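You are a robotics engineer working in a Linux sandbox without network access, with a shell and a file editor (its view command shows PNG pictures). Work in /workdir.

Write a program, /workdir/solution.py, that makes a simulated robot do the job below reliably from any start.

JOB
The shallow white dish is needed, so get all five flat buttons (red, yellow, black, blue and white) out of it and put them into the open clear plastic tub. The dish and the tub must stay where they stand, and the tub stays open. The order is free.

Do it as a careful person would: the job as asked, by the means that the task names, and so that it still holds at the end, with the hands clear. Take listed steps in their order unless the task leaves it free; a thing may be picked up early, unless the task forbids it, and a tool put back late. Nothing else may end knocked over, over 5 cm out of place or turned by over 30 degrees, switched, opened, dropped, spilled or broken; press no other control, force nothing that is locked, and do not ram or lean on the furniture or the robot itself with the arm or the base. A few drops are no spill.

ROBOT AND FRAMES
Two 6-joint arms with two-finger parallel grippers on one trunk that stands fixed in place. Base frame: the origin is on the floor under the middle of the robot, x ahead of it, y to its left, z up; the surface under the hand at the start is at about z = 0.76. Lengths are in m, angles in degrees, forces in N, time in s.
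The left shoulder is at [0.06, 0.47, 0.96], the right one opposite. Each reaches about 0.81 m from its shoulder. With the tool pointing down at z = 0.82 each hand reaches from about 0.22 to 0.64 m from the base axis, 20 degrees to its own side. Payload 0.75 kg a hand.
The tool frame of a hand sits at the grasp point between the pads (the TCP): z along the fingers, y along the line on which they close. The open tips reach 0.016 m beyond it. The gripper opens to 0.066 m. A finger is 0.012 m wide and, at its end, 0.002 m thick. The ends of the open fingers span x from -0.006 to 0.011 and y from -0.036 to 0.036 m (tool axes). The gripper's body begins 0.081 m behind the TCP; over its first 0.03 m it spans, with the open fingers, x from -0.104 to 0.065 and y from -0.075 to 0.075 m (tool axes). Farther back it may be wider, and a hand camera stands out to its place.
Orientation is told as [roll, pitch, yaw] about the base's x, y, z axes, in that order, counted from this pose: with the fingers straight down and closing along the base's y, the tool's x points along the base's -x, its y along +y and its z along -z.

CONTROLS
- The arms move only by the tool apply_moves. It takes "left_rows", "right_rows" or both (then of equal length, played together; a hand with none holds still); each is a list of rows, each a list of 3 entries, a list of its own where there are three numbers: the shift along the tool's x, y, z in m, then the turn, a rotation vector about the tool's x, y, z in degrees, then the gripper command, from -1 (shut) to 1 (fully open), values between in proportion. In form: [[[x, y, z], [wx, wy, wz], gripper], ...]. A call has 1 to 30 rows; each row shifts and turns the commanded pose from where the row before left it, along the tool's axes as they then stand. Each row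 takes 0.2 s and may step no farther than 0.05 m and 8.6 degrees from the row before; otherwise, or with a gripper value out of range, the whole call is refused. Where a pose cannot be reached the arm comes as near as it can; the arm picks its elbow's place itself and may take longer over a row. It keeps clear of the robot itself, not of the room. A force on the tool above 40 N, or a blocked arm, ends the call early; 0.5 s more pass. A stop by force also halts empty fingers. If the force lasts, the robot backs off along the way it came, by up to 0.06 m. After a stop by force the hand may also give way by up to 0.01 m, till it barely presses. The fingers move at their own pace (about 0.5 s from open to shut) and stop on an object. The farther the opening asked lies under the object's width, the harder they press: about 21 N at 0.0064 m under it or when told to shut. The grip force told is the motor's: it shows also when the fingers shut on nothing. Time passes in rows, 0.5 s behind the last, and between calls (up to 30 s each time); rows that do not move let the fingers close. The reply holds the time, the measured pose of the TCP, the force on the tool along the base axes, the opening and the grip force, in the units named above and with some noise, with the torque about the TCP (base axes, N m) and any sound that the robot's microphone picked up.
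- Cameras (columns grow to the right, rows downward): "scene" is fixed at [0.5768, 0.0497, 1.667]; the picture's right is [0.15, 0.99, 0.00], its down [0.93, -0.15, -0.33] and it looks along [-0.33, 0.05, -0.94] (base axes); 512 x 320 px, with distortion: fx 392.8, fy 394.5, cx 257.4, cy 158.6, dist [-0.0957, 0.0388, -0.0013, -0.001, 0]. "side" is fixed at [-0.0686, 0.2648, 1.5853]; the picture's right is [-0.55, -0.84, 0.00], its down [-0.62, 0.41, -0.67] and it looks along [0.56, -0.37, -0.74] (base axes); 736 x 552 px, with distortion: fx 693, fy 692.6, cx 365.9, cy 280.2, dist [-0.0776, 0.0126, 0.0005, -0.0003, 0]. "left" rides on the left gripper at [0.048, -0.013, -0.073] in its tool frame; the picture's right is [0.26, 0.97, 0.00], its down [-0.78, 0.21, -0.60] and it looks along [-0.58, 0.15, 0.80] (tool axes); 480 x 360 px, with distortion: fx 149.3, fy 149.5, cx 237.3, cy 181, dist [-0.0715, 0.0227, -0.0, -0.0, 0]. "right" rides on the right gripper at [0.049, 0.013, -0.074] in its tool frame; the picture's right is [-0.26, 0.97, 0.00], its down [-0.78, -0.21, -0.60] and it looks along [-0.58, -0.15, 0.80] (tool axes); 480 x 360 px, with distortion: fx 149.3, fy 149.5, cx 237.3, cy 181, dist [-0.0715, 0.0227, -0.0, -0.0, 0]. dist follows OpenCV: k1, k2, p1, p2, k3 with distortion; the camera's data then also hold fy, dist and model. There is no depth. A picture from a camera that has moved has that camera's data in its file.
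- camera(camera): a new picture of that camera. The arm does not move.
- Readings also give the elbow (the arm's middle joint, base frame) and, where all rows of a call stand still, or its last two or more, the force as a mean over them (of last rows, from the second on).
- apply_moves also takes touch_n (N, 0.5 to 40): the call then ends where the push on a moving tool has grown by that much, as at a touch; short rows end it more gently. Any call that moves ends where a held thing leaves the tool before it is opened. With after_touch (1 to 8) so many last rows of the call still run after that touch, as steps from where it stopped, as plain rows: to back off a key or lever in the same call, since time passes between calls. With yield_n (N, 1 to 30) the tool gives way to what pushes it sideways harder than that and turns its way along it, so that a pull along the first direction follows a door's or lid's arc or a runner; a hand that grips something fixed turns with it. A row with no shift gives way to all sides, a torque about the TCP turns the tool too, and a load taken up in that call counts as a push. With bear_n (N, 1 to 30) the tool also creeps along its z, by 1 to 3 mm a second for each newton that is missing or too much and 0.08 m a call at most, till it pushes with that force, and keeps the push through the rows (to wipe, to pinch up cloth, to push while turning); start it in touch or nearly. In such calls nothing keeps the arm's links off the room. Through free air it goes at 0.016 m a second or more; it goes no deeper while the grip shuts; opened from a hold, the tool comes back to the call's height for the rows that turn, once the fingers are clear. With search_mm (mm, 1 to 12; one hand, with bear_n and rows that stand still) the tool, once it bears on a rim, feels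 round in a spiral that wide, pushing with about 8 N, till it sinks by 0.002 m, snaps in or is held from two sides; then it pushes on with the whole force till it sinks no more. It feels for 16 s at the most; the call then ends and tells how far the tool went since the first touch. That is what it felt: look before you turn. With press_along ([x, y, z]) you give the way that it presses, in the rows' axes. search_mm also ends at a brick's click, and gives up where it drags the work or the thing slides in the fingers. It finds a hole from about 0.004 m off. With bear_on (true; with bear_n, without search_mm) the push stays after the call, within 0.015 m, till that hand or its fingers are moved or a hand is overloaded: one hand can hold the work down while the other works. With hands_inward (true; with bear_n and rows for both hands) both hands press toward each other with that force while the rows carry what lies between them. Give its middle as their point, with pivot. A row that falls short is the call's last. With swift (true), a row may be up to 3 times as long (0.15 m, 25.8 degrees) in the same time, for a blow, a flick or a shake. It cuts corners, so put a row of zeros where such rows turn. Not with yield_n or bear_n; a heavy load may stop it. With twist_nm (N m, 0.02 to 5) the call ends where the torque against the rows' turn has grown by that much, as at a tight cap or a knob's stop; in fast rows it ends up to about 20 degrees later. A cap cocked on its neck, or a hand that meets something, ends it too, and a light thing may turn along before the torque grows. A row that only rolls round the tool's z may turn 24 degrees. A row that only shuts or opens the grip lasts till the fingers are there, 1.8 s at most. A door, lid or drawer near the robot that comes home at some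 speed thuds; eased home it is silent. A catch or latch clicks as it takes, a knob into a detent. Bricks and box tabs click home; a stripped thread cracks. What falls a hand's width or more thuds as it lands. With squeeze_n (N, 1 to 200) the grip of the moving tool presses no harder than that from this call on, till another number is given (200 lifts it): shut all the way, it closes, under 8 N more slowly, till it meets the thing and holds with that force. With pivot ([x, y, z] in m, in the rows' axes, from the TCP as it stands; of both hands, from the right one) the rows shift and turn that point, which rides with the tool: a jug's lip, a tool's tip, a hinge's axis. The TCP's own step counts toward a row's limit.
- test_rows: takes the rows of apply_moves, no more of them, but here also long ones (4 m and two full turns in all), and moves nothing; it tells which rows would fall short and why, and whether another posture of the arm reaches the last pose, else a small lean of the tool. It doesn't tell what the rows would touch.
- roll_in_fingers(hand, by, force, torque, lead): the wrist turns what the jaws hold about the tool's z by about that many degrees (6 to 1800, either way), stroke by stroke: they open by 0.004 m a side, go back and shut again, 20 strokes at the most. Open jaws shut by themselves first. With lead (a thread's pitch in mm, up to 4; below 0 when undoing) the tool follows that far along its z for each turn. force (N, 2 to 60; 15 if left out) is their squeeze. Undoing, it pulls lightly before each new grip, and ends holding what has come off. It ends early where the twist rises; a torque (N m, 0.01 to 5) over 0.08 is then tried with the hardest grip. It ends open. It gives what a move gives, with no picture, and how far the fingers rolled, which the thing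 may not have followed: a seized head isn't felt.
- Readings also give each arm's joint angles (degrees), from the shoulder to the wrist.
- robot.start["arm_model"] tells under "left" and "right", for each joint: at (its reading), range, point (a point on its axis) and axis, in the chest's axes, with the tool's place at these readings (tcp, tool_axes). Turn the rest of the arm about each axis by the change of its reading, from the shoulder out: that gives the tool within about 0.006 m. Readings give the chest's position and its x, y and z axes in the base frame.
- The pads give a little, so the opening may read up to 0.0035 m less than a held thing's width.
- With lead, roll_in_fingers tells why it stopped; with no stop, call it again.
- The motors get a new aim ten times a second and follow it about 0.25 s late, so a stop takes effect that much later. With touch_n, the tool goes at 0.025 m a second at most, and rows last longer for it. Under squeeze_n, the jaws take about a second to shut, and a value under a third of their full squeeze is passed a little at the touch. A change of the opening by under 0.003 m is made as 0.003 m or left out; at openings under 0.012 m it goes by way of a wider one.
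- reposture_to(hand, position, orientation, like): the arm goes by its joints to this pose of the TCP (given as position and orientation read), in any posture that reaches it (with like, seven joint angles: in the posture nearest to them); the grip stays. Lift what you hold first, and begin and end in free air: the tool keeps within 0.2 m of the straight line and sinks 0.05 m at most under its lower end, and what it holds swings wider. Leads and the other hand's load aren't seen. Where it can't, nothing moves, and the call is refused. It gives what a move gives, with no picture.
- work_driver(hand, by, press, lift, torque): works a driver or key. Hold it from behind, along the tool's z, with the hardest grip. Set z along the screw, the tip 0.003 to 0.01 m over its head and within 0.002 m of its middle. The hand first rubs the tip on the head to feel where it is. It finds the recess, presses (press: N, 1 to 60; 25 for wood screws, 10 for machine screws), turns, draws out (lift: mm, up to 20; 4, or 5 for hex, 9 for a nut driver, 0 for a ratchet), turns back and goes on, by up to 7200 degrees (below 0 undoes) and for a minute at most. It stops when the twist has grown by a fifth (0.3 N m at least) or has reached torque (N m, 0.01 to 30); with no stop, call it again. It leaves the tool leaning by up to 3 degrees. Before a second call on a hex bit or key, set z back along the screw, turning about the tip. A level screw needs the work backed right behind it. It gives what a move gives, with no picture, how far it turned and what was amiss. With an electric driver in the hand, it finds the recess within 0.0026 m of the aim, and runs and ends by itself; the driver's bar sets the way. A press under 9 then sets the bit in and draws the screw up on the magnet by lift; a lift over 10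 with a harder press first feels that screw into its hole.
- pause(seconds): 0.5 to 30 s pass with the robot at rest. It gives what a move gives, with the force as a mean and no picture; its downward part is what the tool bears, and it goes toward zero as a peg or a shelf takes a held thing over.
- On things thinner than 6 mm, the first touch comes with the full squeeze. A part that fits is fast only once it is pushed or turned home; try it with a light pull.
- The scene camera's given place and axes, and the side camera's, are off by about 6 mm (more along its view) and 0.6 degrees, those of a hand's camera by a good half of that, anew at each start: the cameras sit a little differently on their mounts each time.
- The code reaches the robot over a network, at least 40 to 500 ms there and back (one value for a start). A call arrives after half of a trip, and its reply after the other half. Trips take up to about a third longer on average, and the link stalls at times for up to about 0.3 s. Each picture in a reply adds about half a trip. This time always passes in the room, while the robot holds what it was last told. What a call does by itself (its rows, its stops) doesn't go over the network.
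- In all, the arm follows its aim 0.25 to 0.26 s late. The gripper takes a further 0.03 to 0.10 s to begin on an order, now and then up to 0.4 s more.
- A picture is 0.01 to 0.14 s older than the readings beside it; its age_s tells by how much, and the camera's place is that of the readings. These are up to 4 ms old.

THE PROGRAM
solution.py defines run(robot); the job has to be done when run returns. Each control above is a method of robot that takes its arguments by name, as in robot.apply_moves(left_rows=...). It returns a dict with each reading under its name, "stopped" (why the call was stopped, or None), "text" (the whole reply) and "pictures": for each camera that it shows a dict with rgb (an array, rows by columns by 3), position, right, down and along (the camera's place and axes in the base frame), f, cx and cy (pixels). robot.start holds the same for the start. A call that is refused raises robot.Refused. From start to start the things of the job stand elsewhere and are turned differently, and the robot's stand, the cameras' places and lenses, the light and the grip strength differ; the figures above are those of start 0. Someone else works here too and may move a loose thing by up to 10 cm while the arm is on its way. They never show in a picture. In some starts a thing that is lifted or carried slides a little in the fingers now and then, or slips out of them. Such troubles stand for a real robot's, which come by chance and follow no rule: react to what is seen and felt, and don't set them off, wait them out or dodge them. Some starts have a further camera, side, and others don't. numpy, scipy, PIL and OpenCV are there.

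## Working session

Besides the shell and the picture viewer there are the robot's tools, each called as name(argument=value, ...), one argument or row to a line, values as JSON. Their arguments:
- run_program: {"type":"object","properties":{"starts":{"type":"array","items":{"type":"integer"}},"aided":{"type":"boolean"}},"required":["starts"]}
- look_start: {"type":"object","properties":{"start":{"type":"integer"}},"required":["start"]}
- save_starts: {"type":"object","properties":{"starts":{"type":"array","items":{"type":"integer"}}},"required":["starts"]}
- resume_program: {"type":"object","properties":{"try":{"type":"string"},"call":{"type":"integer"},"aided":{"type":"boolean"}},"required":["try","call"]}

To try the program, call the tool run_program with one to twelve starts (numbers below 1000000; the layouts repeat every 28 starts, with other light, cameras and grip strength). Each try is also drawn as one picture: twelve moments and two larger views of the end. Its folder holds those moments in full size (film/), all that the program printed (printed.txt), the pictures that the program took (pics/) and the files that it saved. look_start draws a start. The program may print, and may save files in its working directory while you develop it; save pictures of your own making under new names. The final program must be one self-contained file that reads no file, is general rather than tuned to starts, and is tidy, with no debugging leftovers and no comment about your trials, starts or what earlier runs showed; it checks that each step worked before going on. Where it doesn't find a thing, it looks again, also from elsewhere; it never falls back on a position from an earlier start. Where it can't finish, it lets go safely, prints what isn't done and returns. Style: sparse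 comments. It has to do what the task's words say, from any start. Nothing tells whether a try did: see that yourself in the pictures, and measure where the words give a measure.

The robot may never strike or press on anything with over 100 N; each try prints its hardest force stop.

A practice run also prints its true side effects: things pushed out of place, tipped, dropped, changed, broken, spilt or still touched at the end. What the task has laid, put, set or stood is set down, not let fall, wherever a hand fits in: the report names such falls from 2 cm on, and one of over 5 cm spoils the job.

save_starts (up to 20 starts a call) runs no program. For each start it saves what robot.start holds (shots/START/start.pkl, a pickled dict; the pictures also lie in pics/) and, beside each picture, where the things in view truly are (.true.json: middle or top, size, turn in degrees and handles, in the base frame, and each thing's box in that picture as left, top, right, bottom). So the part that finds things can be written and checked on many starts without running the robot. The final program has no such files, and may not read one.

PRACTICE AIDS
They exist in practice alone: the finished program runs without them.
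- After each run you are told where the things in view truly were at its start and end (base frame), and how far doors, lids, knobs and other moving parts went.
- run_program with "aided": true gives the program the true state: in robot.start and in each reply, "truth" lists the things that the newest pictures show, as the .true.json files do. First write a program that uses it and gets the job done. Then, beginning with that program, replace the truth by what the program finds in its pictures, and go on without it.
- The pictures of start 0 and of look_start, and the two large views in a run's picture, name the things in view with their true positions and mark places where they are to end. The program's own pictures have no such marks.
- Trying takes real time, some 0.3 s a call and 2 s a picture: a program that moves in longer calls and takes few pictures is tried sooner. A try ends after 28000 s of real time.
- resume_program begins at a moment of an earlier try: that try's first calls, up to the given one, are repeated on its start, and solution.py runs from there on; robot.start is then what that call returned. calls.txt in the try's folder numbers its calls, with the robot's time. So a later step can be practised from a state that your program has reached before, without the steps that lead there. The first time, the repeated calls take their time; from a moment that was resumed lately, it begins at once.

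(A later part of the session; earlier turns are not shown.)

View /workdir/runs/003_start0/film.png

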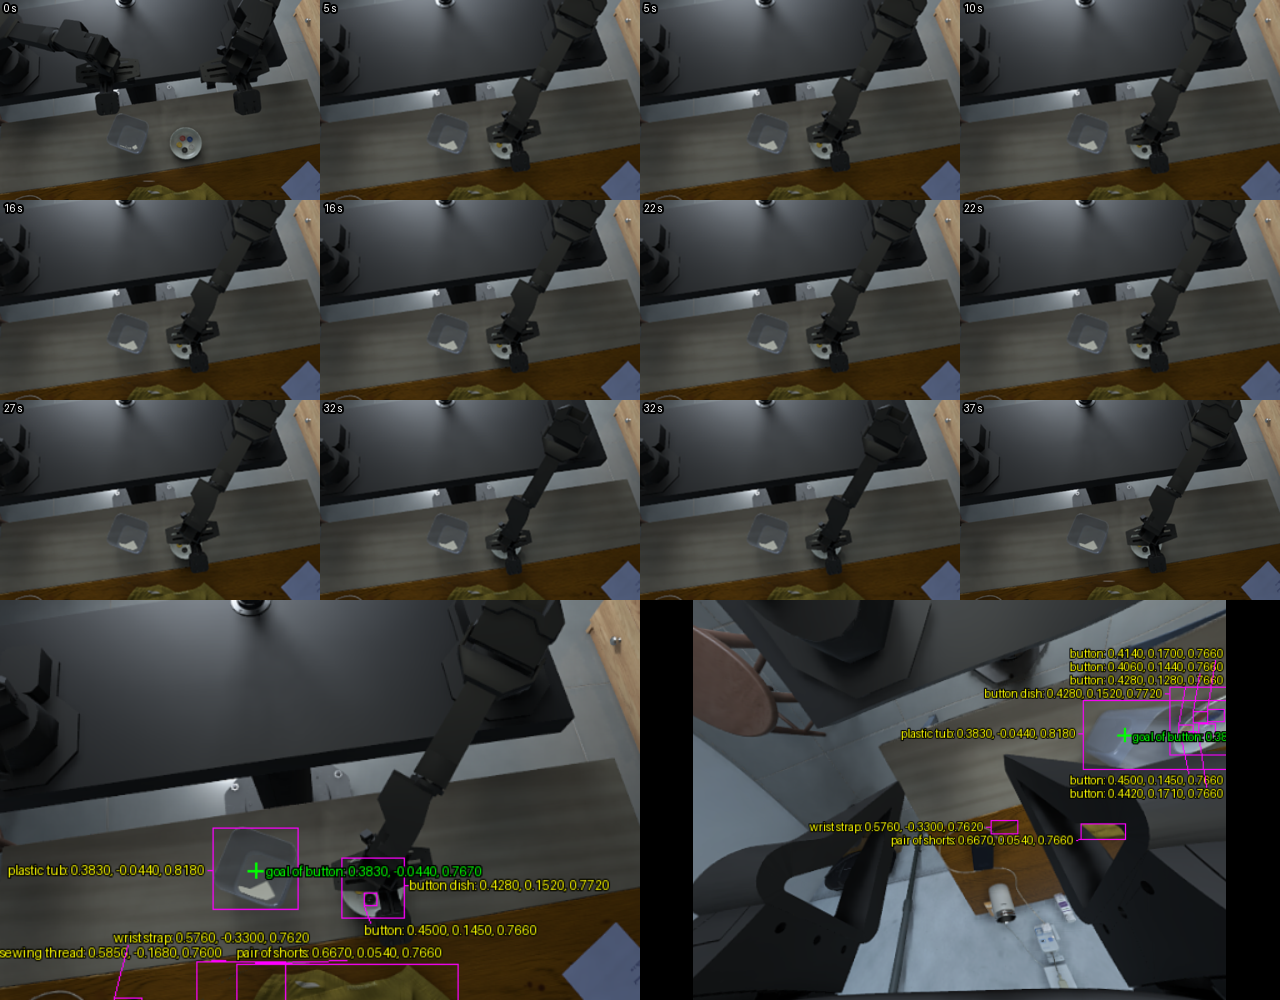

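```bash
cd /workdir; python3 - <<'E'
import cv2,numpy as np
d='runs/003_start0/pics/'
ims=[cv2.resize(cv2.imread(d+f),None,fx=2,fy=2,interpolation=cv2.INTER_CUBIC) for f in['004_left.png','037_left.png','040_left.png','043_left.png']]
cv2.imwrite('dev/z.png',np.vstack([np.hstack(ims[:2]),np.hstack(ims[2:])]))
ims=[cv2.resize(cv2.imread(d+f)[220:520,80:450],None,fx=2.7,fy=2.7,interpolation=cv2.INTER_CUBIC) for f in['038_side.png','044_side.png']]
cv2.imwrite('dev/z2.png',(255*(np.hstack(ims)/255)**0.7).astype(np.uint8))
E
```

```text
(no output)
```

View /workdir/dev/z.png

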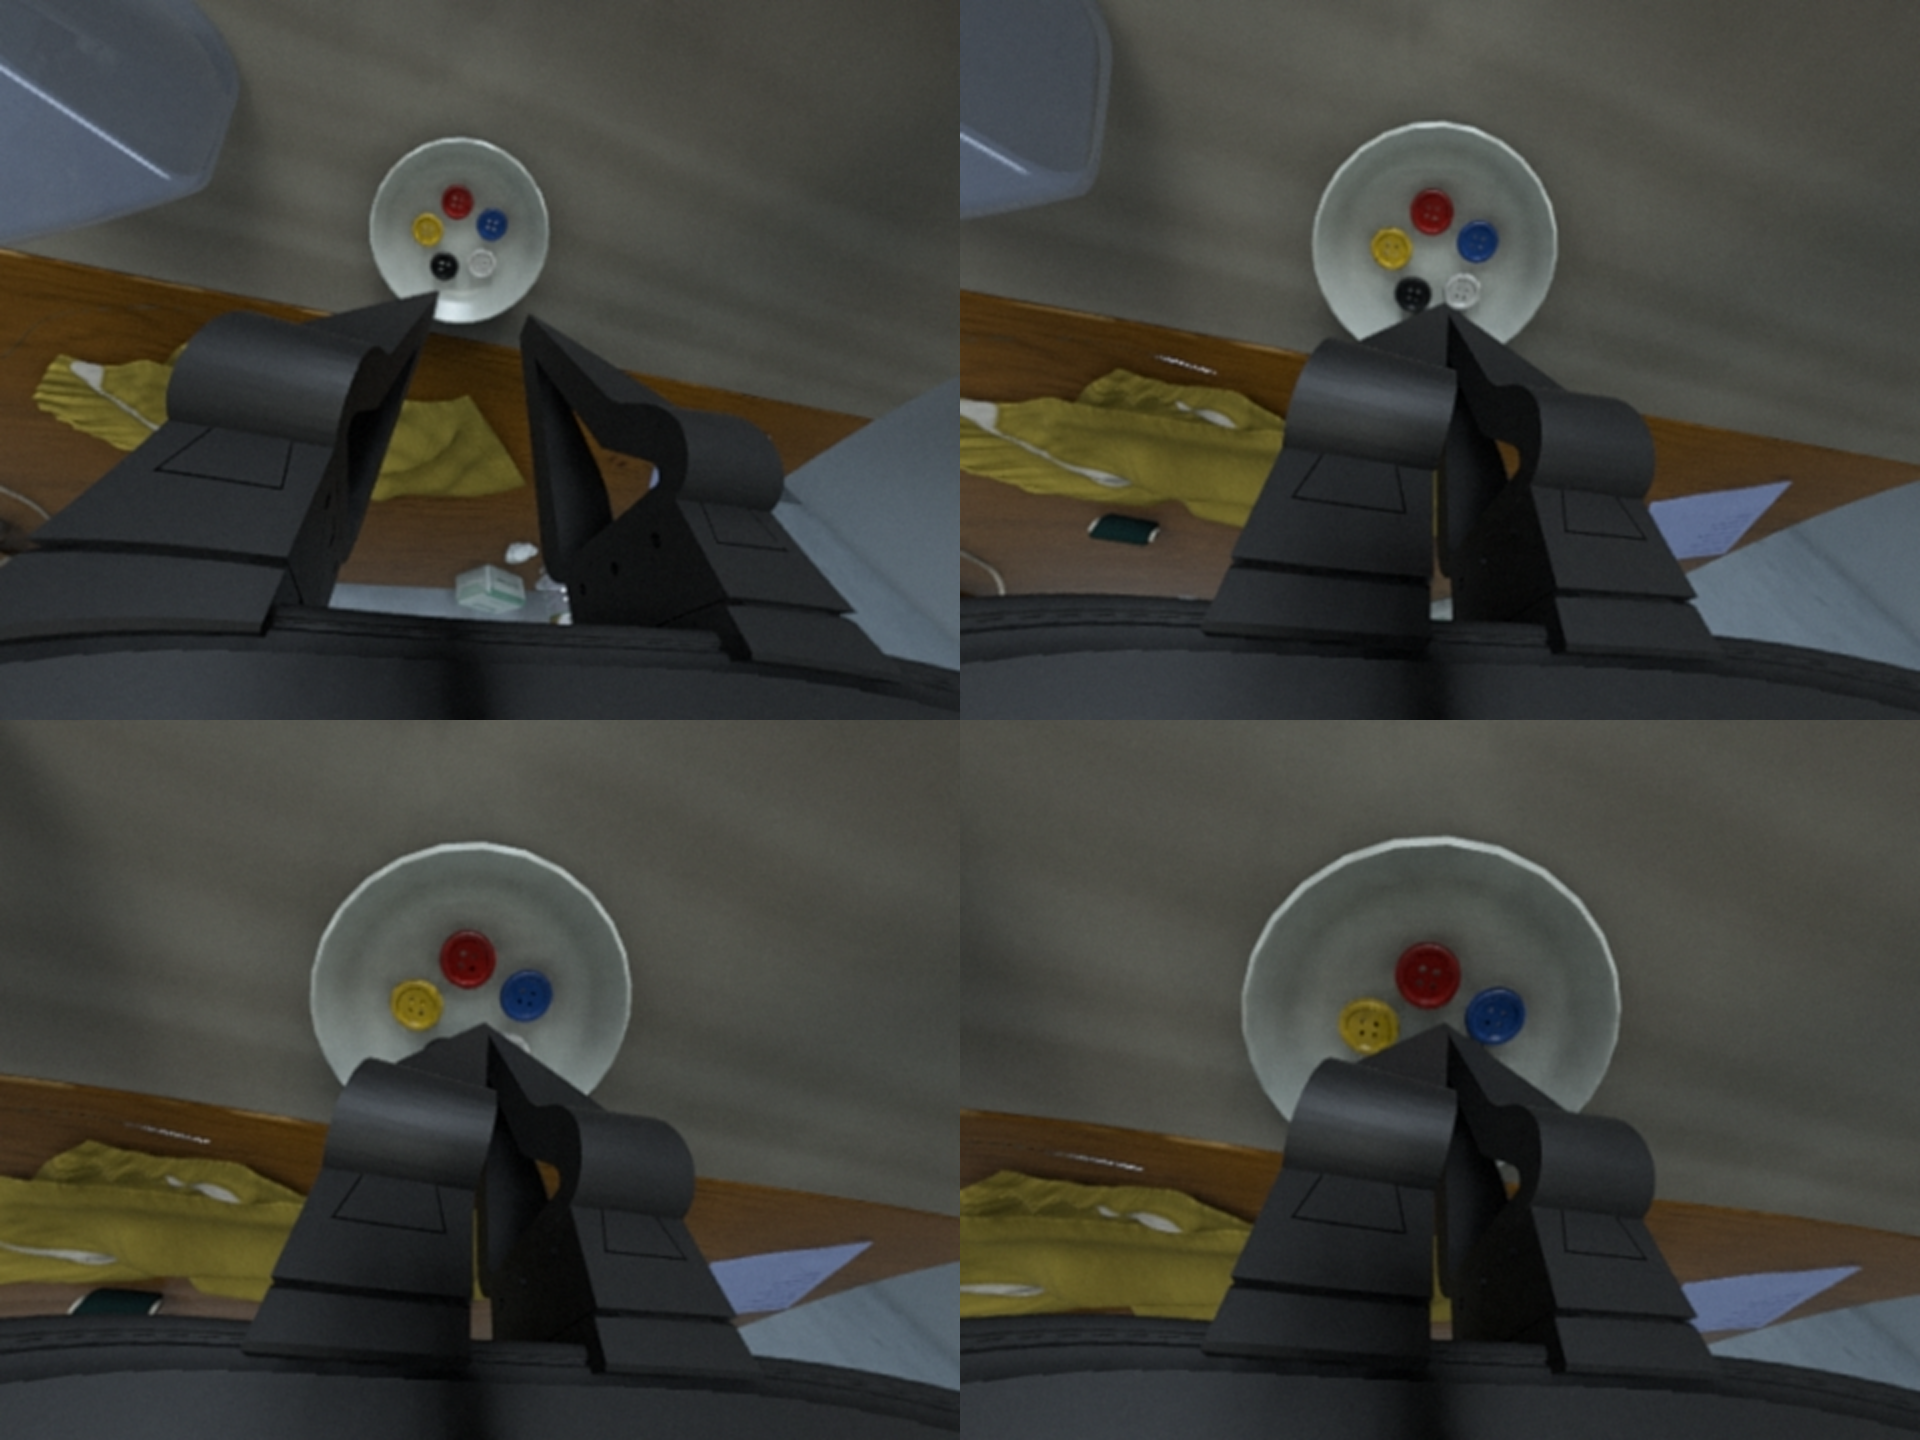

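View /workdir/dev/z2.png

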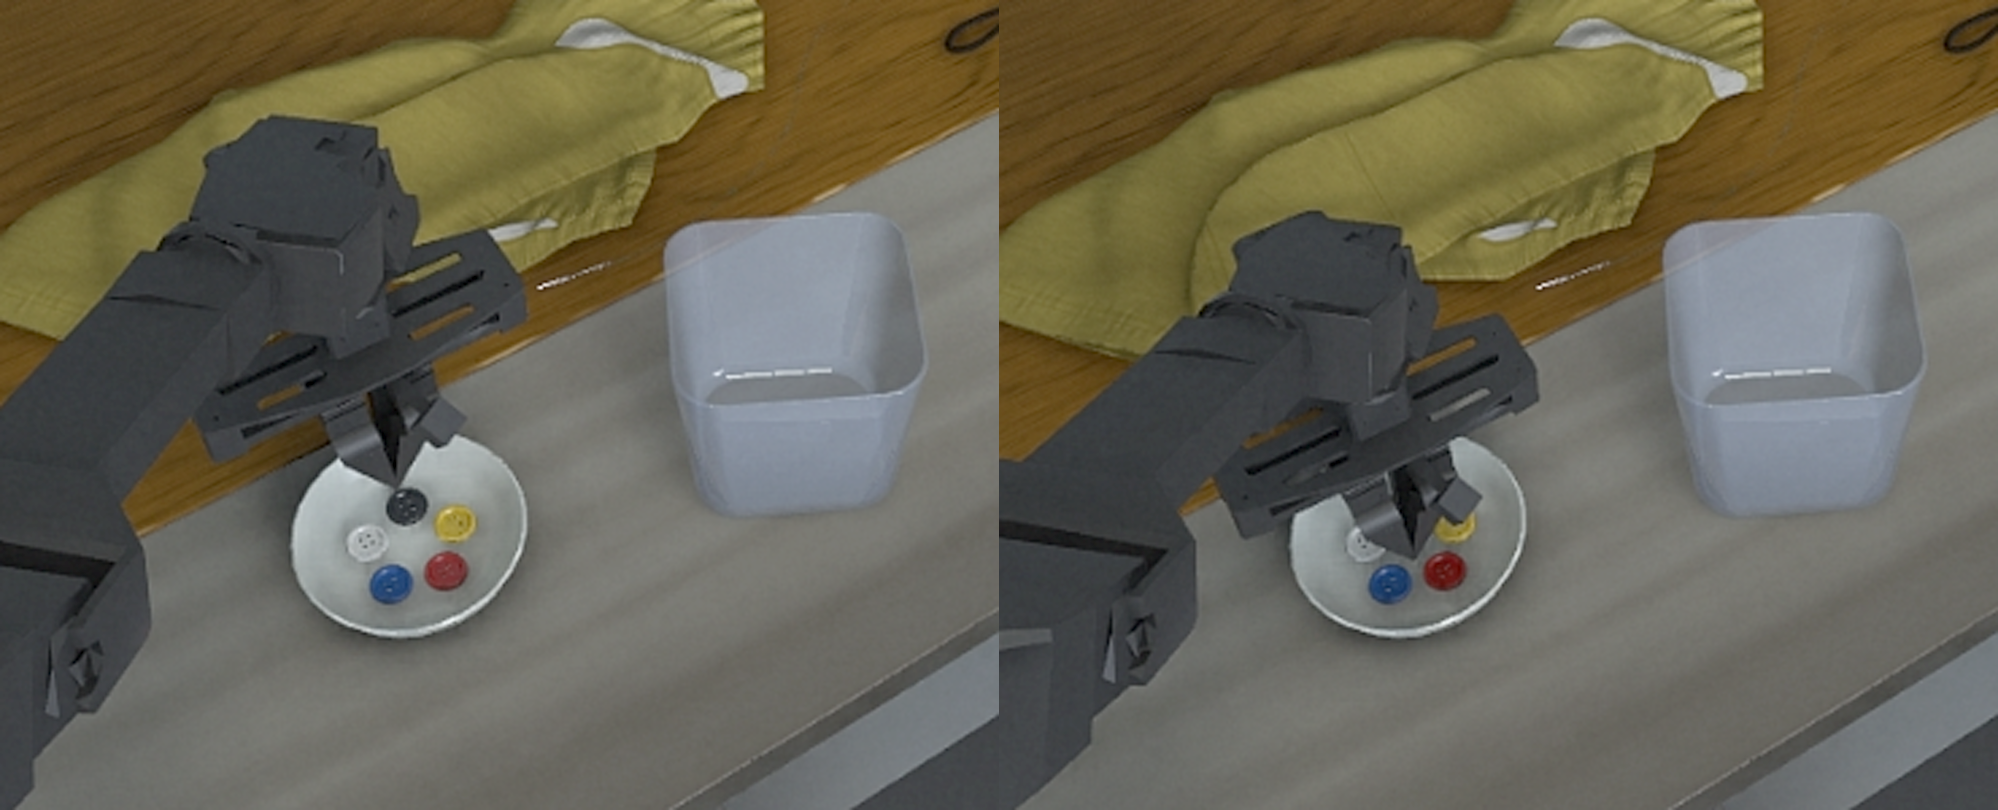

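```bash
cd /workdir; cat > solution.py <<'E'
import numpy as np, pickle
from scipy.spatial.transform import Rotation as Rot
R0=np.diag([-1.,1.,-1.])
def rot(rpy): return Rot.from_euler('xyz',rpy,degrees=True).as_matrix()@R0
LOG=[]
def run(robot):
    s=robot.start
    cmd={h:[np.array(s[h+'_position']),rot([0,0,0])] for h in('left','right')}
    st={}
    def move(h,p,rpy,g,tag='',step=0.03,**kw):
        P,R=cmd[h]; T=rot(rpy)
        d=np.array(p)-P; w=Rot.from_matrix(R.T@T).as_rotvec()
        n=int(max(1,np.ceil(np.linalg.norm(d)/step),np.ceil(np.degrees(np.linalg.norm(w))/8)))
        rows=[]
        for i in range(n):
            Ri=R@Rot.from_rotvec(w*i/n).as_matrix()
            rows.append([list(Ri.T@d/n),list(np.degrees(w/n)),g])
        rows+=[[[0,0,0],[0,0,0],g]]*2
        r=robot.apply_moves(**{h+'_rows':rows},**kw)
        cmd[h]=[np.array(p,float),T]; st['r']=r
        LOG.append(dict(tag=tag,hand=h,p=np.array(p,float),R=T,r=r))
        print(tag,np.round(p,3),rpy,r[h+'_position'],r[h+'_orientation'],r['stopped'])
    def pic(*cs):
        for c in cs:
            r=robot.camera(camera=c); LOG[-1].setdefault('pics',{}).update(r['pictures']); LOG[-1]['truth']=r['truth']
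    T={t['name']:t for t in s['truth']}
    D=np.array(T['button dish']['centre']); B=np.array(T['plastic tub']['centre']); ty=T['plastic tub']['yaw']
    move('right',[0.25,-0.42,1.06],[0,0,0],1,'park')
    move('left',[0.30,0.36,1.06],[0,0,0],1,'park'); pic('scene','side','left')
    def at(dx,dy,z,yaw,g=0,r=0,p=0):
        c,sn=np.cos(np.radians(yaw)),np.sin(np.radians(yaw))
        move('left',[D[0]+c*dx-sn*dy,D[1]+sn*dx+c*dy,z],[r,p,yaw],g,'dish'); pic('left')
    at(0.03,0,0.95,0,1); at(0.03,0,0.88,0,1); at(0.03,0,0.83,0,0); at(0.03,0,0.83,0,-1); at(0.03,0,0.88,0,0)
    at(0.03,0,0.85,-45); at(0.03,0,0.85,-90); at(0.03,0,0.85,-45); at(0.03,0,0.85,0); at(0.03,0,0.85,45);at(0.03,0,0.85,0)
    at(0.05,0.05,0.91,0); at(0.05,-0.05,0.91,0); at(0.08,0,0.91,0); at(0.0,0,0.91,0)
    at(0.03,0,0.91,0,r=10); at(0.03,0,0.91,0,r=-10); at(0.03,0,0.91,0,p=10); at(0.03,0,0.91,0,p=-10)
    move('left',[D[0],D[1],0.95],[0,0,0],-0.35,'up')
    M=(D+B)/2
    move('left',[M[0]+0.03,M[1],0.97],[0,0,0],-0.35,'mid'); pic('left')
    move('left',[B[0]+0.03,B[1],0.97],[0,0,0],-0.35,'tub'); pic('left')
    move('left',[B[0]+0.03,B[1],0.92],[0,0,0],-0.35,'tub'); pic('left')
    y=(ty+45+45+30)%90-45-30
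    move('left',[B[0],B[1],0.92],[0,0,y],-0.35,'tub'); pic('left')
    move('left',[B[0],B[1],0.86],[0,0,y],-0.35,'tub'); pic('left','side')
    move('left',[B[0],B[1],0.81],[0,0,y],-0.35,'tub'); pic('left','side')
    move('left',[B[0],B[1],0.95],[0,0,y],-0.35,'tub')
    pickle.dump(dict(start=s,log=LOG),open('log.pkl','wb'))
E
```

```text
(no output)
```

run_program(
  starts=[0,1,8,19],
  aided=true,
)

```text
start 0: the program ran to its end; ended at 59 s after 59 calls; force stops 1, the hardest at 40 N; side effects: none; picture: runs/004_start0/film.png
truly, at the start (base frame, m): button middle [0.43, 0.127, 0.766], turned -90.0 degrees; plastic tub middle [0.383, -0.044, 0.818], turned 152.0 degrees; button middle [0.408, 0.143, 0.766], turned -90.0 degrees; button middle [0.452, 0.143, 0.766], turned -90.0 degrees; button middle [0.416, 0.169, 0.766], turned -90.0 degrees; button middle [0.444, 0.169, 0.766], turned -90.0 degrees; button dish middle [0.43, 0.15, 0.772], turned -90.0 degrees; sewing thread middle [0.585, -0.168, 0.76]
truly, at the end (base frame, m): button middle [0.43, 0.127, 0.766], turned -90.0 degrees; plastic tub middle [0.376, -0.061, 0.818], turned 157.0 degrees; button middle [0.408, 0.143, 0.766], turned -90.0 degrees; button middle [0.452, 0.143, 0.766], turned -90.0 degrees; button middle [0.416, 0.169, 0.766], turned -90.0 degrees; button middle [0.444, 0.169, 0.766], turned -90.0 degrees; button dish middle [0.43, 0.15, 0.772], turned -90.0 degrees; pair of shorts middle [0.667, 0.054, 0.766], its own corners [[0.589, 0.187, 0.761], [0.575, 0.191, 0.761], [0.605, -0.171, 0.762], [0.555, -0.047, 0.762]], 56% lying open; sewing thread middle [0.585, -0.168, 0.76]; wrist strap middle [0.576, -0.33, 0.762]
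5 -0.42  1.06] [0, 0, 0] [0.2518, -0.4199, 1.0642] [0.3, 0.3, 0.0] None
park [0.3  0.36 1.06] [0, 0, 0] [0.3017, 0.3576, 1.0587] [0.4, 0.8, 0.0] None
dish [0.46 0.15 0.95] [0, 0, 0] [0.4587, 0.1526, 0.9495] [0.4, 0.3, 0.0] None
dish [0.46 0.15 0.88] [0, 0, 0] [0.4616, 0.1503, 0.8859] [0.0, -0.2, 0.0] None
dish [0.46 0.15 0.83] [0, 0, 0] [0.4613, 0.1507, 0.8358] [0.1, -0.2, 0.1] None
dish [0.46 0.15 0.83] [0, 0, 0] [0.4607, 0.1506, 0.8344] [0.0, -0.2, 0.1] None
dish [0.46 0.15 0.88] [0, 0, 0] [0.4554, 0.1546, 0.8597] [1.9, 2.2, 0.1] None
dish [0.451 0.129 0.85 ] [0, 0, -45] [0.4497, 0.1329, 0.8512] [0.1, 0.9, -44.4] None
dish [0.43 0.12 0.85] [0, 0, -90] [0.4286, 0.125, 0.8338] [-1.4, 1.5, -89.8] None
dish [0.451 0.129 0.85 ] [0, 0, -45] [0.4469, 0.1313, 0.8477] [0.2, 0.8, -45.3] None
dish [0.46 0.15 0.85] [0, 0, 0] [0.4581, 0.1515, 0.842] [0.9, 1.1, -0.5] None
dish [0.451 0.171 0.85 ] [0, 0, 45] [0.4483, 0.1728, 0.8353] [2.1, 0.3, 44.6] None
dish [0.46 0.15 0.85] [0, 0, 0] [0.4589, 0.1535, 0.8509] [0.2, 0.2, 0.7] None
dish [0.48 0.2  0.91] [0, 0, 0] [0.4748, 0.2021, 0.8901] [1.4, 2.2, 0.3] None
dish [0.48 0.1  0.91] [0, 0, 0] [0.4791, 0.1028, 0.9095] [0.3, 0.3, 0.3] None
dish [0.51 0.15 0.91] [0, 0, 0] [0.5076, 0.1507, 0.8954] [1.3, 1.8, 0.0] None
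dish [0.43 0.15 0.91] [0, 0, 0] [0.4296, 0.1533, 0.8958] [1.6, 1.8, 0.0] None
dish [0.46 0.15 0.91] [10, 0, 0] [0.4581, 0.1538, 0.9108] [10.2, 0.4, 0.0] None
dish [0.46 0.15 0.91] [-10, 0, 0] [0.458, 0.1521, 0.8947] [-8.4, 1.5, 0.1] None
dish [0.46 0.15 0.91] [0, 10, 0] [0.4585, 0.1526, 0.9108] [0.2, 10.1, 0.2] None
dish [0.46 0.15 0.91] [0, -10, 0] [0.4591, 0.1519, 0.8952] [1.4, -7.9, -0.2] None
up [0.43 0.15 0.95] [0, 0, 0] [0.4273, 0.153, 0.9311] [2.3, 1.8, 0.3] None
mid [0.436 0.053 0.97 ] [0, 0, 0] [0.437, 0.0548, 0.9699] [0.9, 0.1, 0.1] None
tub [ 0.413 -0.044  0.97 ] [0, 0, 0] [0.4336, 0.0426, 0.9687] [0.6, -0.1, 0.0] None
tub [ 0.413 -0.044  0.92 ] [0, 0, 0] [0.4315, 0.0451, 0.8972] [2.4, 1.4, 0.0] stopped in row 4 (left hand): the force on the tool passed its limit at 40 N (the readings are from after the stop); the commanded pose is now the measured one
tub [ 0.383 -0.044  0.92 ] [0, 0, -73.0] [0.4016, 0.0459, 0.885] [-1.1, 3.9, -72.7] None
tub [ 0.383 -0.044  0.86 ] [0, 0, -73.0] [0.4019, 0.0463, 0.8454] [-0.2, 2.0, -72.8] None
tub [ 0.383 -0.044  0.81 ] [0, 0, -73.0] [0.403, 0.046, 0.8027] [0.0, 1.3, -73.3] None
tub [ 0.383 -0.044  0.95 ] [0, 0, -73.0] [0.4023, 0.0457, 0.9125] [-1.2, 4.2, -73.0] None

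start 1: the program ran to its end; ended at 64 s after 59 calls; force stops 0; side effects: none; picture: runs/004_start1/film.png
truly, at the start (base frame, m): button middle [0.43, 0.127, 0.766], turned -90.0 degrees; plastic tub middle [0.379, -0.107, 0.818], turned 132.0 degrees; button middle [0.408, 0.143, 0.766], turned -90.0 degrees; button middle [0.452, 0.143, 0.766], turned -90.0 degrees; button middle [0.416, 0.169, 0.766], turned -90.0 degrees; button middle [0.444, 0.169, 0.766], turned -90.0 degrees; button dish middle [0.43, 0.15, 0.772], turned -90.0 degrees; threaded needle middle [0.541, -0.003, 0.76], turned -9.0 degrees; sewing thread middle [0.585, -0.168, 0.76]
truly, at the end (base frame, m): button middle [0.43, 0.127, 0.766], turned -90.0 degrees; plastic tub middle [0.379, -0.107, 0.818], turned 132.0 degrees; button middle [0.408, 0.143, 0.766], turned -90.0 degrees; button middle [0.452, 0.143, 0.766], turned -90.0 degrees; button middle [0.416, 0.169, 0.766], turned -90.0 degrees; button middle [0.444, 0.169, 0.766], turned -90.0 degrees; button dish middle [0.43, 0.15, 0.772], turned -90.0 degrees; threaded needle middle [0.541, -0.003, 0.76], turned -9.0 degrees; pair of shorts middle [0.667, 0.054, 0.766], its own corners [[0.589, 0.187, 0.761], [0.575, 0.191, 0.761], [0.605, -0.171, 0.762], [0.555, -0.047, 0.762]], 56% lying open; sewing thread middle [0.585, -0.168, 0.76]; wrist strap middle [0.576, -0.33, 0.762]
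park [ 0.25 -0.42  1.06] [0, 0, 0] [0.252, -0.4202, 1.0648] [0.2, 0.3, 0.1] None
park [0.3  0.36 1.06] [0, 0, 0] [0.3027, 0.3593, 1.0594] [0.3, 0.7, 0.0] None
dish [0.46 0.15 0.95] [0, 0, 0] [0.4584, 0.1529, 0.9505] [0.2, 0.3, -0.1] None
dish [0.46 0.15 0.88] [0, 0, 0] [0.4607, 0.151, 0.8854] [-0.1, -0.1, -0.1] None
dish [0.46 0.15 0.83] [0, 0, 0] [0.4607, 0.151, 0.8345] [-0.1, -0.1, -0.1] None
dish [0.46 0.15 0.83] [0, 0, 0] [0.4595, 0.1516, 0.832] [0.1, 0.2, -0.1] None
dish [0.46 0.15 0.88] [0, 0, 0] [0.4556, 0.1536, 0.8582] [1.8, 2.3, -0.1] None
dish [0.451 0.129 0.85 ] [0, 0, -45] [0.4502, 0.1303, 0.8516] [-0.1, 0.5, -44.6] None
dish [0.43 0.12 0.85] [0, 0, -90] [0.4275, 0.1227, 0.8364] [-1.5, 1.5, -89.7] None
dish [0.451 0.129 0.85 ] [0, 0, -45] [0.4479, 0.1302, 0.8497] [0.0, 0.8, -45.6] None
dish [0.46 0.15 0.85] [0, 0, 0] [0.4575, 0.1499, 0.8421] [0.9, 1.1, -0.5] None
dish [0.451 0.171 0.85 ] [0, 0, 45] [0.4474, 0.1725, 0.8348] [2.2, 0.4, 44.4] None
dish [0.46 0.15 0.85] [0, 0, 0] [0.4583, 0.152, 0.8507] [0.6, 0.6, 0.5] None
dish [0.48 0.2  0.91] [0, 0, 0] [0.4758, 0.2024, 0.8904] [1.7, 2.6, 0.1] None
dish [0.48 0.1  0.91] [0, 0, 0] [0.4789, 0.1027, 0.9098] [0.5, 0.6, -0.1] None
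dish [0.51 0.15 0.91] [0, 0, 0] [0.5078, 0.1507, 0.8929] [1.4, 1.9, 0.1] None
dish [0.43 0.15 0.91] [0, 0, 0] [0.4309, 0.1535, 0.8947] [1.5, 1.8, 0.0] None
dish [0.46 0.15 0.91] [10, 0, 0] [0.4586, 0.1522, 0.9098] [10.0, 0.5, 0.0] None
dish [0.46 0.15 0.91] [-10, 0, 0] [0.4584, 0.151, 0.8941] [-8.4, 1.8, -0.1] None
dish [0.46 0.15 0.91] [0, 10, 0] [0.4585, 0.1522, 0.9107] [0.0, 10.6, 0.0] None
dish [0.46 0.15 0.91] [0, -10, 0] [0.4581, 0.1518, 0.8947] [1.2, -8.0, -0.5] None
up [0.43 0.15 0.95] [0, 0, 0] [0.4269, 0.1516, 0.9322] [1.7, 2.0, -0.1] None
mid [0.434 0.022 0.97 ] [0, 0, 0] [0.436, 0.0428, 0.9711] [-0.3, -0.3, -0.2] None
tub [ 0.409 -0.107  0.97 ] [0, 0, 0] [0.4336, 0.0426, 0.9654] [0.4, 0.4, -0.1] None
tub [ 0.409 -0.107  0.92 ] [0, 0, 0] [0.4311, 0.0449, 0.8946] [2.1, 1.8, -0.1] None
tub [ 0.379 -0.107  0.92 ] [0, 0, -3.0] [0.4017, 0.0427, 0.8968] [2.0, 1.6, -2.8] None
tub [ 0.379 -0.107  0.86 ] [0, 0, -3.0] [0.4028, 0.0406, 0.8599] [0.1, -0.1, -2.9] None
tub [ 0.379 -0.107  0.81 ] [0, 0, -3.0] [0.4023, 0.0412, 0.81] [0.2, 0.0, -2.9] None
tub [ 0.379 -0.107  0.95 ] [0, 0, -3.0] [0.3995, 0.044, 0.9236] [2.3, 1.8, -2.9] None

start 8: the program ran to its end; ended at 75 s after 59 calls; force stops 0; side effects: none; picture: runs/004_start8/film.png
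truly, at the start (base frame, m): button middle [0.38, -0.023, 0.766], turned -90.0 degrees; plastic tub middle [0.414, -0.219, 0.818], turned -81.0 degrees; button middle [0.358, -0.007, 0.766], turned -90.0 degrees; button middle [0.402, -0.007, 0.766], turned -90.0 degrees; button middle [0.366, 0.019, 0.766], turned -90.0 degrees; button middle [0.394, 0.019, 0.766], turned -90.0 degrees; button dish middle [0.38, 0.0, 0.772], turned -90.0 degrees
truly, at the end (base frame, m): button middle [0.38, -0.023, 0.766], turned -90.0 degrees; plastic tub middle [0.414, -0.219, 0.818], turned -81.0 degrees; button middle [0.358, -0.007, 0.766], turned -90.0 degrees; button middle [0.402, -0.007, 0.766], turned -90.0 degrees; button middle [0.366, 0.019, 0.766], turned -90.0 degrees; button middle [0.394, 0.019, 0.766], turned -90.0 degrees; button dish middle [0.38, 0.0, 0.772], turned -90.0 degrees; pair of shorts middle [0.617, -0.096, 0.766], its own corners [[0.539, 0.037, 0.761], [0.525, 0.041, 0.761], [0.555, -0.321, 0.762], [0.505, -0.197, 0.762]], 56% lying open; sewing thread middle [0.535, -0.318, 0.76]; wrist strap middle [0.526, -0.48, 0.762]; charging cable plug middle [0.575, -0.498, 0.763], turned -54.0 degrees
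park [ 0.25 -0.42  1.06] [0, 0, 0] [0.2511, -0.4194, 1.061] [-0.2, 0.8, 0.0] None
park [0.3  0.36 1.06] [0, 0, 0] [0.3012, 0.3589, 1.0618] [0.0, 0.7, 0.0] None
dish [0.41 0.   0.95] [0, 0, 0] [0.407, 0.0164, 0.9536] [0.6, 0.5, -0.1] None
dish [0.41 0.   0.88] [0, 0, 0] [0.4054, 0.018, 0.8651] [2.0, 1.5, -0.1] None
dish [0.41 0.   0.83] [0, 0, 0] [0.4059, 0.0169, 0.8306] [0.6, 0.5, -0.1] None
dish [0.41 0.   0.83] [0, 0, 0] [0.4055, 0.0168, 0.8304] [0.6, 0.6, -0.1] None
dish [0.41 0.   0.88] [0, 0, 0] [0.4035, 0.0181, 0.8642] [2.0, 1.7, -0.1] None
dish [ 0.401 -0.021  0.85 ] [0, 0, -45] [0.3967, -0.0049, 0.856] [0.1, 0.6, -44.8] None
dish [ 0.38 -0.03  0.85] [0, 0, -90] [0.3751, -0.0117, 0.8394] [-1.3, 1.8, -89.6] None
dish [ 0.401 -0.021  0.85 ] [0, 0, -45] [0.3941, -0.0068, 0.8547] [0.0, 0.6, -45.7] None
dish [0.41 0.   0.85] [0, 0, 0] [0.4017, 0.0171, 0.834] [1.9, 1.5, -0.3] None
dish [0.401 0.021 0.85 ] [0, 0, 45] [0.3928, 0.0369, 0.837] [2.6, -0.1, 44.4] None
dish [0.41 0.   0.85] [0, 0, 0] [0.4057, 0.0164, 0.8553] [0.4, 0.5, 0.2] None
dish [0.43 0.05 0.91] [0, 0, 0] [0.4241, 0.0631, 0.8978] [1.4, 1.5, -0.1] None
dish [ 0.43 -0.05  0.91] [0, 0, 0] [0.425, 0.0163, 0.9133] [0.7, 0.7, -0.3] None
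dish [0.46 0.   0.91] [0, 0, 0] [0.4527, 0.0644, 0.8978] [1.5, 1.6, -0.1] None
dish [0.38 0.   0.91] [0, 0, 0] [0.3745, 0.0659, 0.8998] [1.8, 1.5, -0.2] None
dish [0.41 0.   0.91] [10, 0, 0] [0.4017, 0.0639, 0.9158] [10.0, 0.4, 0.2] None
dish [0.41 0.   0.91] [-10, 0, 0] [0.4033, 0.0649, 0.8988] [-8.2, 1.6, 0.2] None
dish [0.41 0.   0.91] [0, 10, 0] [0.4038, 0.0649, 0.916] [0.2, 10.1, -0.3] None
dish [0.41 0.   0.91] [0, -10, 0] [0.4045, 0.0659, 0.8996] [1.7, -8.3, -0.4] None
up [0.38 0.   0.95] [0, 0, 0] [0.3732, 0.0653, 0.9384] [2.2, 1.5, -0.1] None
mid [ 0.427 -0.11   0.97 ] [0, 0, 0] [0.3985, 0.0144, 0.9627] [0.7, 0.3, -0.2] None
tub [ 0.444 -0.219  0.97 ] [0, 0, 0] [0.3985, 0.013, 0.9655] [0.4, 0.1, -0.2] None
tub [ 0.444 -0.219  0.92 ] [0, 0, 0] [0.3964, 0.0141, 0.8967] [1.8, 1.1, -0.2] None
tub [ 0.414 -0.219  0.92 ] [0, 0, -36.0] [0.3667, 0.0155, 0.8953] [0.9, 2.2, -35.7] None
tub [ 0.414 -0.219  0.86 ] [0, 0, -36.0] [0.3667, 0.0136, 0.8567] [0.2, 0.2, -35.9] None
tub [ 0.414 -0.219  0.81 ] [0, 0, -36.0] [0.3677, 0.0123, 0.8087] [0.1, -0.1, -35.9] None
tub [ 0.414 -0.219  0.95 ] [0, 0, -36.0] [0.3659, 0.0143, 0.9226] [1.0, 2.4, -35.9] None

start 19: the program ran to its end; ended at 69 s after 59 calls; force stops 0; side effects: none; picture: runs/004_start19/film.png
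truly, at the start (base frame, m): button middle [0.48, 0.177, 0.766], turned -90.0 degrees; plastic tub middle [0.454, -0.102, 0.818], turned -57.0 degrees; button middle [0.458, 0.193, 0.766], turned -90.0 degrees; button middle [0.502, 0.193, 0.766], turned -90.0 degrees; button middle [0.466, 0.219, 0.766], turned -90.0 degrees; button middle [0.494, 0.219, 0.766], turned -90.0 degrees; button dish middle [0.48, 0.2, 0.772], turned -90.0 degrees
truly, at the end (base frame, m): button middle [0.48, 0.177, 0.766], turned -90.0 degrees; plastic tub middle [0.454, -0.102, 0.818], turned -57.0 degrees; button middle [0.458, 0.193, 0.766], turned -90.0 degrees; button middle [0.502, 0.193, 0.766], turned -90.0 degrees; button middle [0.466, 0.219, 0.766], turned -90.0 degrees; button middle [0.494, 0.219, 0.766], turned -90.0 degrees; button dish middle [0.48, 0.2, 0.772], turned -90.0 degrees; pair of shorts middle [0.717, 0.104, 0.766], its own corners [[0.639, 0.237, 0.761], [0.625, 0.241, 0.761], [0.655, -0.121, 0.762], [0.605, 0.003, 0.762]], 56% lying open; sewing thread middle [0.635, -0.118, 0.76]; wrist strap middle [0.626, -0.28, 0.762]
park [ 0.25 -0.42  1.06] [0, 0, 0] [0.2504, -0.4214, 1.0629] [0.3, 0.7, 0.0] None
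park [0.3  0.36 1.06] [0, 0, 0] [0.3014, 0.3605, 1.0602] [0.4, 0.8, 0.0] None
dish [0.51 0.2  0.95] [0, 0, 0] [0.5093, 0.2019, 0.9482] [0.3, 0.5, -0.1] None
dish [0.51 0.2  0.88] [0, 0, 0] [0.5107, 0.2009, 0.8832] [0.1, 0.0, 0.0] None
dish [0.51 0.2  0.83] [0, 0, 0] [0.5108, 0.2004, 0.8322] [0.0, 0.2, 0.0] None
dish [0.51 0.2  0.83] [0, 0, 0] [0.5102, 0.2009, 0.8313] [0.1, 0.3, 0.0] None
dish [0.51 0.2  0.88] [0, 0, 0] [0.505, 0.2041, 0.8586] [1.5, 2.4, 0.0] None
dish [0.501 0.179 0.85 ] [0, 0, -45] [0.501, 0.1802, 0.8523] [-0.1, 0.2, -44.8] None
dish [0.48 0.17 0.85] [0, 0, -90] [0.4772, 0.1733, 0.8321] [-1.8, 1.4, -89.6] None
dish [0.501 0.179 0.85 ] [0, 0, -45] [0.497, 0.1808, 0.8488] [-0.1, 0.8, -45.5] None
dish [0.51 0.2  0.85] [0, 0, 0] [0.5081, 0.2003, 0.8452] [0.5, 0.7, -0.3] None
dish [0.501 0.221 0.85 ] [0, 0, 45] [0.4962, 0.2233, 0.8331] [2.2, 0.7, 44.7] None
dish [0.51 0.2  0.85] [0, 0, 0] [0.5065, 0.2026, 0.8472] [0.4, 0.5, 0.0] None
dish [0.53 0.25 0.91] [0, 0, 0] [0.5236, 0.2511, 0.888] [1.2, 2.5, -0.1] None
dish [0.53 0.15 0.91] [0, 0, 0] [0.5276, 0.1525, 0.9084] [0.5, 0.8, -0.1] None
dish [0.56 0.2  0.91] [0, 0, 0] [0.5562, 0.1983, 0.9078] [0.5, 0.9, 0.0] None
dish [0.48 0.2  0.91] [0, 0, 0] [0.4769, 0.2015, 0.8935] [1.4, 2.1, -0.1] None
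dish [0.51 0.2  0.91] [10, 0, 0] [0.5078, 0.2021, 0.9067] [10.4, 0.7, -0.1] None
dish [0.51 0.2  0.91] [-10, 0, 0] [0.5074, 0.2011, 0.8926] [-8.7, 2.1, 0.0] None
dish [0.51 0.2  0.91] [0, 10, 0] [0.508, 0.2018, 0.9075] [0.3, 10.9, 0.1] None
dish [0.51 0.2  0.91] [0, -10, 0] [0.508, 0.2015, 0.8936] [1.2, -7.7, -0.3] None
up [0.48 0.2  0.95] [0, 0, 0] [0.476, 0.2013, 0.9329] [1.6, 2.3, -0.1] None
mid [0.497 0.049 0.97 ] [0, 0, 0] [0.4915, 0.1002, 0.9617] [0.6, 0.6, -0.2] None
tub [ 0.484 -0.102  0.97 ] [0, 0, 0] [0.4899, 0.0991, 0.9613] [0.7, 0.7, -0.1] None
tub [ 0.484 -0.102  0.92 ] [0, 0, 0] [0.4881, 0.1001, 0.8912] [1.9, 2.1, 0.0] None
tub [ 0.454 -0.102  0.92 ] [0, 0, -12.0] [0.4584, 0.0994, 0.8939] [1.5, 2.2, -11.6] None
tub [ 0.454 -0.102  0.86 ] [0, 0, -12.0] [0.4592, 0.0986, 0.8551] [0.2, 0.2, -11.9] None
tub [ 0.454 -0.102  0.81 ] [0, 0, -12.0] [0.4596, 0.0981, 0.8067] [0.2, 0.1, -11.9] None
tub [ 0.454 -0.102  0.95 ] [0, 0, -12.0] [0.4535, 0.1, 0.9191] [1.7, 2.6, -12.1] None
```

```bash
cd /workdir; cat > dev/geo.py <<'E'
import numpy as np, cv2, pickle, json, glob
from scipy.spatial.transform import Rotation as Rot
R0=np.diag([-1.,1.,-1.])
def rot(rpy): return Rot.from_euler('xyz',rpy,degrees=True).as_matrix()@R0
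def axes(p):
    A=np.array([p['right'],p['down'],p['along']],float); u,_,v=np.linalg.svd(A); return u@v
def projc(p,Q):
    x=Q[...,0]/Q[...,2]; y=Q[...,1]/Q[...,2]; k1,k2,p1,p2,k3=p['dist']; r=x*x+y*y
    s=1+r*(k1+r*(k2+r*k3))
    return np.stack([p['f']*(x*s+2*p1*x*y+p2*(r+2*x*x))+p['cx'],p['fy']*(y*s+p1*(r+2*y*y)+2*p2*x*y)+p['cy']],-1)
def proj(p,P): return projc(p,(np.asarray(P)-p['position'])@axes(p).T)
def ortho(p,z,x0,x1,y0,y1,res):
    X,Y=np.meshgrid(np.arange(x1,x0,-res),np.arange(y1,y0,-res),indexing='ij')
    uv=proj(p,np.stack([X,Y,X*0+z],-1)).astype(np.float32)
    return cv2.remap(p['rgb'],uv[...,0],uv[...,1],cv2.INTER_CUBIC)
def truth(i):
    th={}
    for f in glob.glob(f'/workdir/shots/{i}/pics/*.true.json'):
        for t in json.load(open(f))['things']: th[t['name']]=t
    return th
E
cd dev; python3 - <<'E'
from geo import *
ims=[]
for i in range(28):
    s=pickle.load(open(f'/workdir/shots/{i}/start.pkl','rb')); T=truth(i)
    D=np.array(T['button dish']['centre'][:2]);B=np.array(T['plastic tub']['centre'][:2])
    L=np.array([.06,.47]);R=np.array([.06,-.47]);n=np.linalg.norm
    print(i,D,B,'L-dish %.3f L-tub %.3f R-dish %.3f R-tub %.3f sep %.3f'%(n(D-L),n(B-L),n(D-R),n(B-R),n(D-B)), np.round(B-D,3))
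    res=0.002
    im=ortho(s['pictures']['side'],0.76,0.1,0.7,-0.4,0.4,res)[:,:,::-1].copy()
    im=(255*(im/255)**0.7).astype(np.uint8)
    px=lambda P:(int((0.4-P[1])/res),int((0.7-P[0])/res))
    for S in(L,R): cv2.circle(im,px(S),int(0.59/res),(0,255,0),1)
    for x in(0.2,0.25,0.3): cv2.line(im,px((x,.4)),px((x,.3)),(0,0,255))
    cv2.circle(im,px(B),int(0.07/res),(255,0,255),1)
    cv2.putText(im,str(i),(5,20),0,0.7,(0,255,255),2); ims.append(im[:300,:400])
ims+= [ims[0]*0]*2
cv2.imwrite('sheet0.png',np.vstack([np.hstack(ims[r*5:r*5+5]) for r in range(6)]))
E
```

```text
0 [0.43 0.15] [ 0.383 -0.044] L-dish 0.489 L-tub 0.607 R-dish 0.722 R-tub 0.535 sep 0.200 [-0.047 -0.194]
1 [0.43 0.15] [ 0.379 -0.107] L-dish 0.489 L-tub 0.659 R-dish 0.722 R-tub 0.483 sep 0.262 [-0.051 -0.257]
2 [0.38 0.1 ] [ 0.368 -0.209] L-dish 0.489 L-tub 0.746 R-dish 0.654 R-tub 0.404 sep 0.309 [-0.012 -0.309]
3 [0.38 0.  ] [ 0.318 -0.183] L-dish 0.569 L-tub 0.702 R-dish 0.569 R-tub 0.386 sep 0.193 [-0.062 -0.183]
4 [0.43 0.15] [ 0.406 -0.053] L-dish 0.489 L-tub 0.627 R-dish 0.722 R-tub 0.542 sep 0.204 [-0.024 -0.203]
5 [0.38 0.  ] [ 0.355 -0.17 ] L-dish 0.569 L-tub 0.705 R-dish 0.569 R-tub 0.421 sep 0.172 [-0.025 -0.17 ]
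6 [0.38 0.1 ] [ 0.39  -0.133] L-dish 0.489 L-tub 0.687 R-dish 0.654 R-tub 0.472 sep 0.233 [ 0.01  -0.233]
7 [0.43 0.15] [ 0.305 -0.032] L-dish 0.489 L-tub 0.559 R-dish 0.722 R-tub 0.502 sep 0.221 [-0.125 -0.182]
8 [0.38 0.  ] [ 0.414 -0.219] L-dish 0.569 L-tub 0.775 R-dish 0.569 R-tub 0.434 sep 0.222 [ 0.034 -0.219]
9 [0.43 0.05] [ 0.442 -0.102] L-dish 0.560 L-tub 0.688 R-dish 0.638 R-tub 0.530 sep 0.152 [ 0.012 -0.152]
10 [0.43 0.05] [ 0.412 -0.158] L-dish 0.560 L-tub 0.720 R-dish 0.638 R-tub 0.470 sep 0.209 [-0.018 -0.208]
11 [0.38 0.1 ] [ 0.397 -0.061] L-dish 0.489 L-tub 0.629 R-dish 0.654 R-tub 0.530 sep 0.162 [ 0.017 -0.161]
12 [0.38 0.1 ] [ 0.325 -0.09 ] L-dish 0.489 L-tub 0.620 R-dish 0.654 R-tub 0.463 sep 0.198 [-0.055 -0.19 ]
13 [0.43 0.15] [ 0.306 -0.101] L-dish 0.489 L-tub 0.622 R-dish 0.722 R-tub 0.443 sep 0.280 [-0.124 -0.251]
14 [0.43 0.15] [ 0.416 -0.081] L-dish 0.489 L-tub 0.656 R-dish 0.722 R-tub 0.527 sep 0.231 [-0.014 -0.231]
15 [0.38 0.1 ] [ 0.345 -0.096] L-dish 0.489 L-tub 0.634 R-dish 0.654 R-tub 0.470 sep 0.199 [-0.035 -0.196]
16 [0.38 0.1 ] [ 0.366 -0.107] L-dish 0.489 L-tub 0.653 R-dish 0.654 R-tub 0.475 sep 0.207 [-0.014 -0.207]
17 [0.43 0.15] [ 0.399 -0.139] L-dish 0.489 L-tub 0.697 R-dish 0.722 R-tub 0.474 sep 0.291 [-0.031 -0.289]
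18 [0.38 0.  ] [ 0.351 -0.237] L-dish 0.569 L-tub 0.765 R-dish 0.569 R-tub 0.373 sep 0.239 [-0.029 -0.237]
19 [0.48 0.2 ] [ 0.454 -0.102] L-dish 0.499 L-tub 0.695 R-dish 0.791 R-tub 0.539 sep 0.303 [-0.026 -0.302]
20 [0.43 0.1 ] [ 0.378 -0.061] L-dish 0.523 L-tub 0.619 R-dish 0.680 R-tub 0.518 sep 0.169 [-0.052 -0.161]
21 [0.43 0.05] [ 0.364 -0.105] L-dish 0.560 L-tub 0.650 R-dish 0.638 R-tub 0.475 sep 0.168 [-0.066 -0.155]
22 [0.38 0.15] [ 0.356 -0.131] L-dish 0.453 L-tub 0.670 R-dish 0.698 R-tub 0.450 sep 0.282 [-0.024 -0.281]
23 [0.38 0.1 ] [ 0.371 -0.105] L-dish 0.489 L-tub 0.654 R-dish 0.654 R-tub 0.480 sep 0.205 [-0.009 -0.205]
24 [0.43 0.15] [ 0.37  -0.055] L-dish 0.489 L-tub 0.610 R-dish 0.722 R-tub 0.518 sep 0.214 [-0.06  -0.205]
25 [0.43 0.15] [ 0.443 -0.145] L-dish 0.489 L-tub 0.725 R-dish 0.722 R-tub 0.502 sep 0.295 [ 0.013 -0.295]
26 [0.38 0.1 ] [ 0.344 -0.097] L-dish 0.489 L-tub 0.634 R-dish 0.654 R-tub 0.469 sep 0.200 [-0.036 -0.197]
27 [0.43 0.05] [ 0.453 -0.173] L-dish 0.560 L-tub 0.754 R-dish 0.638 R-tub 0.493 sep 0.224 [ 0.023 -0.223]
```

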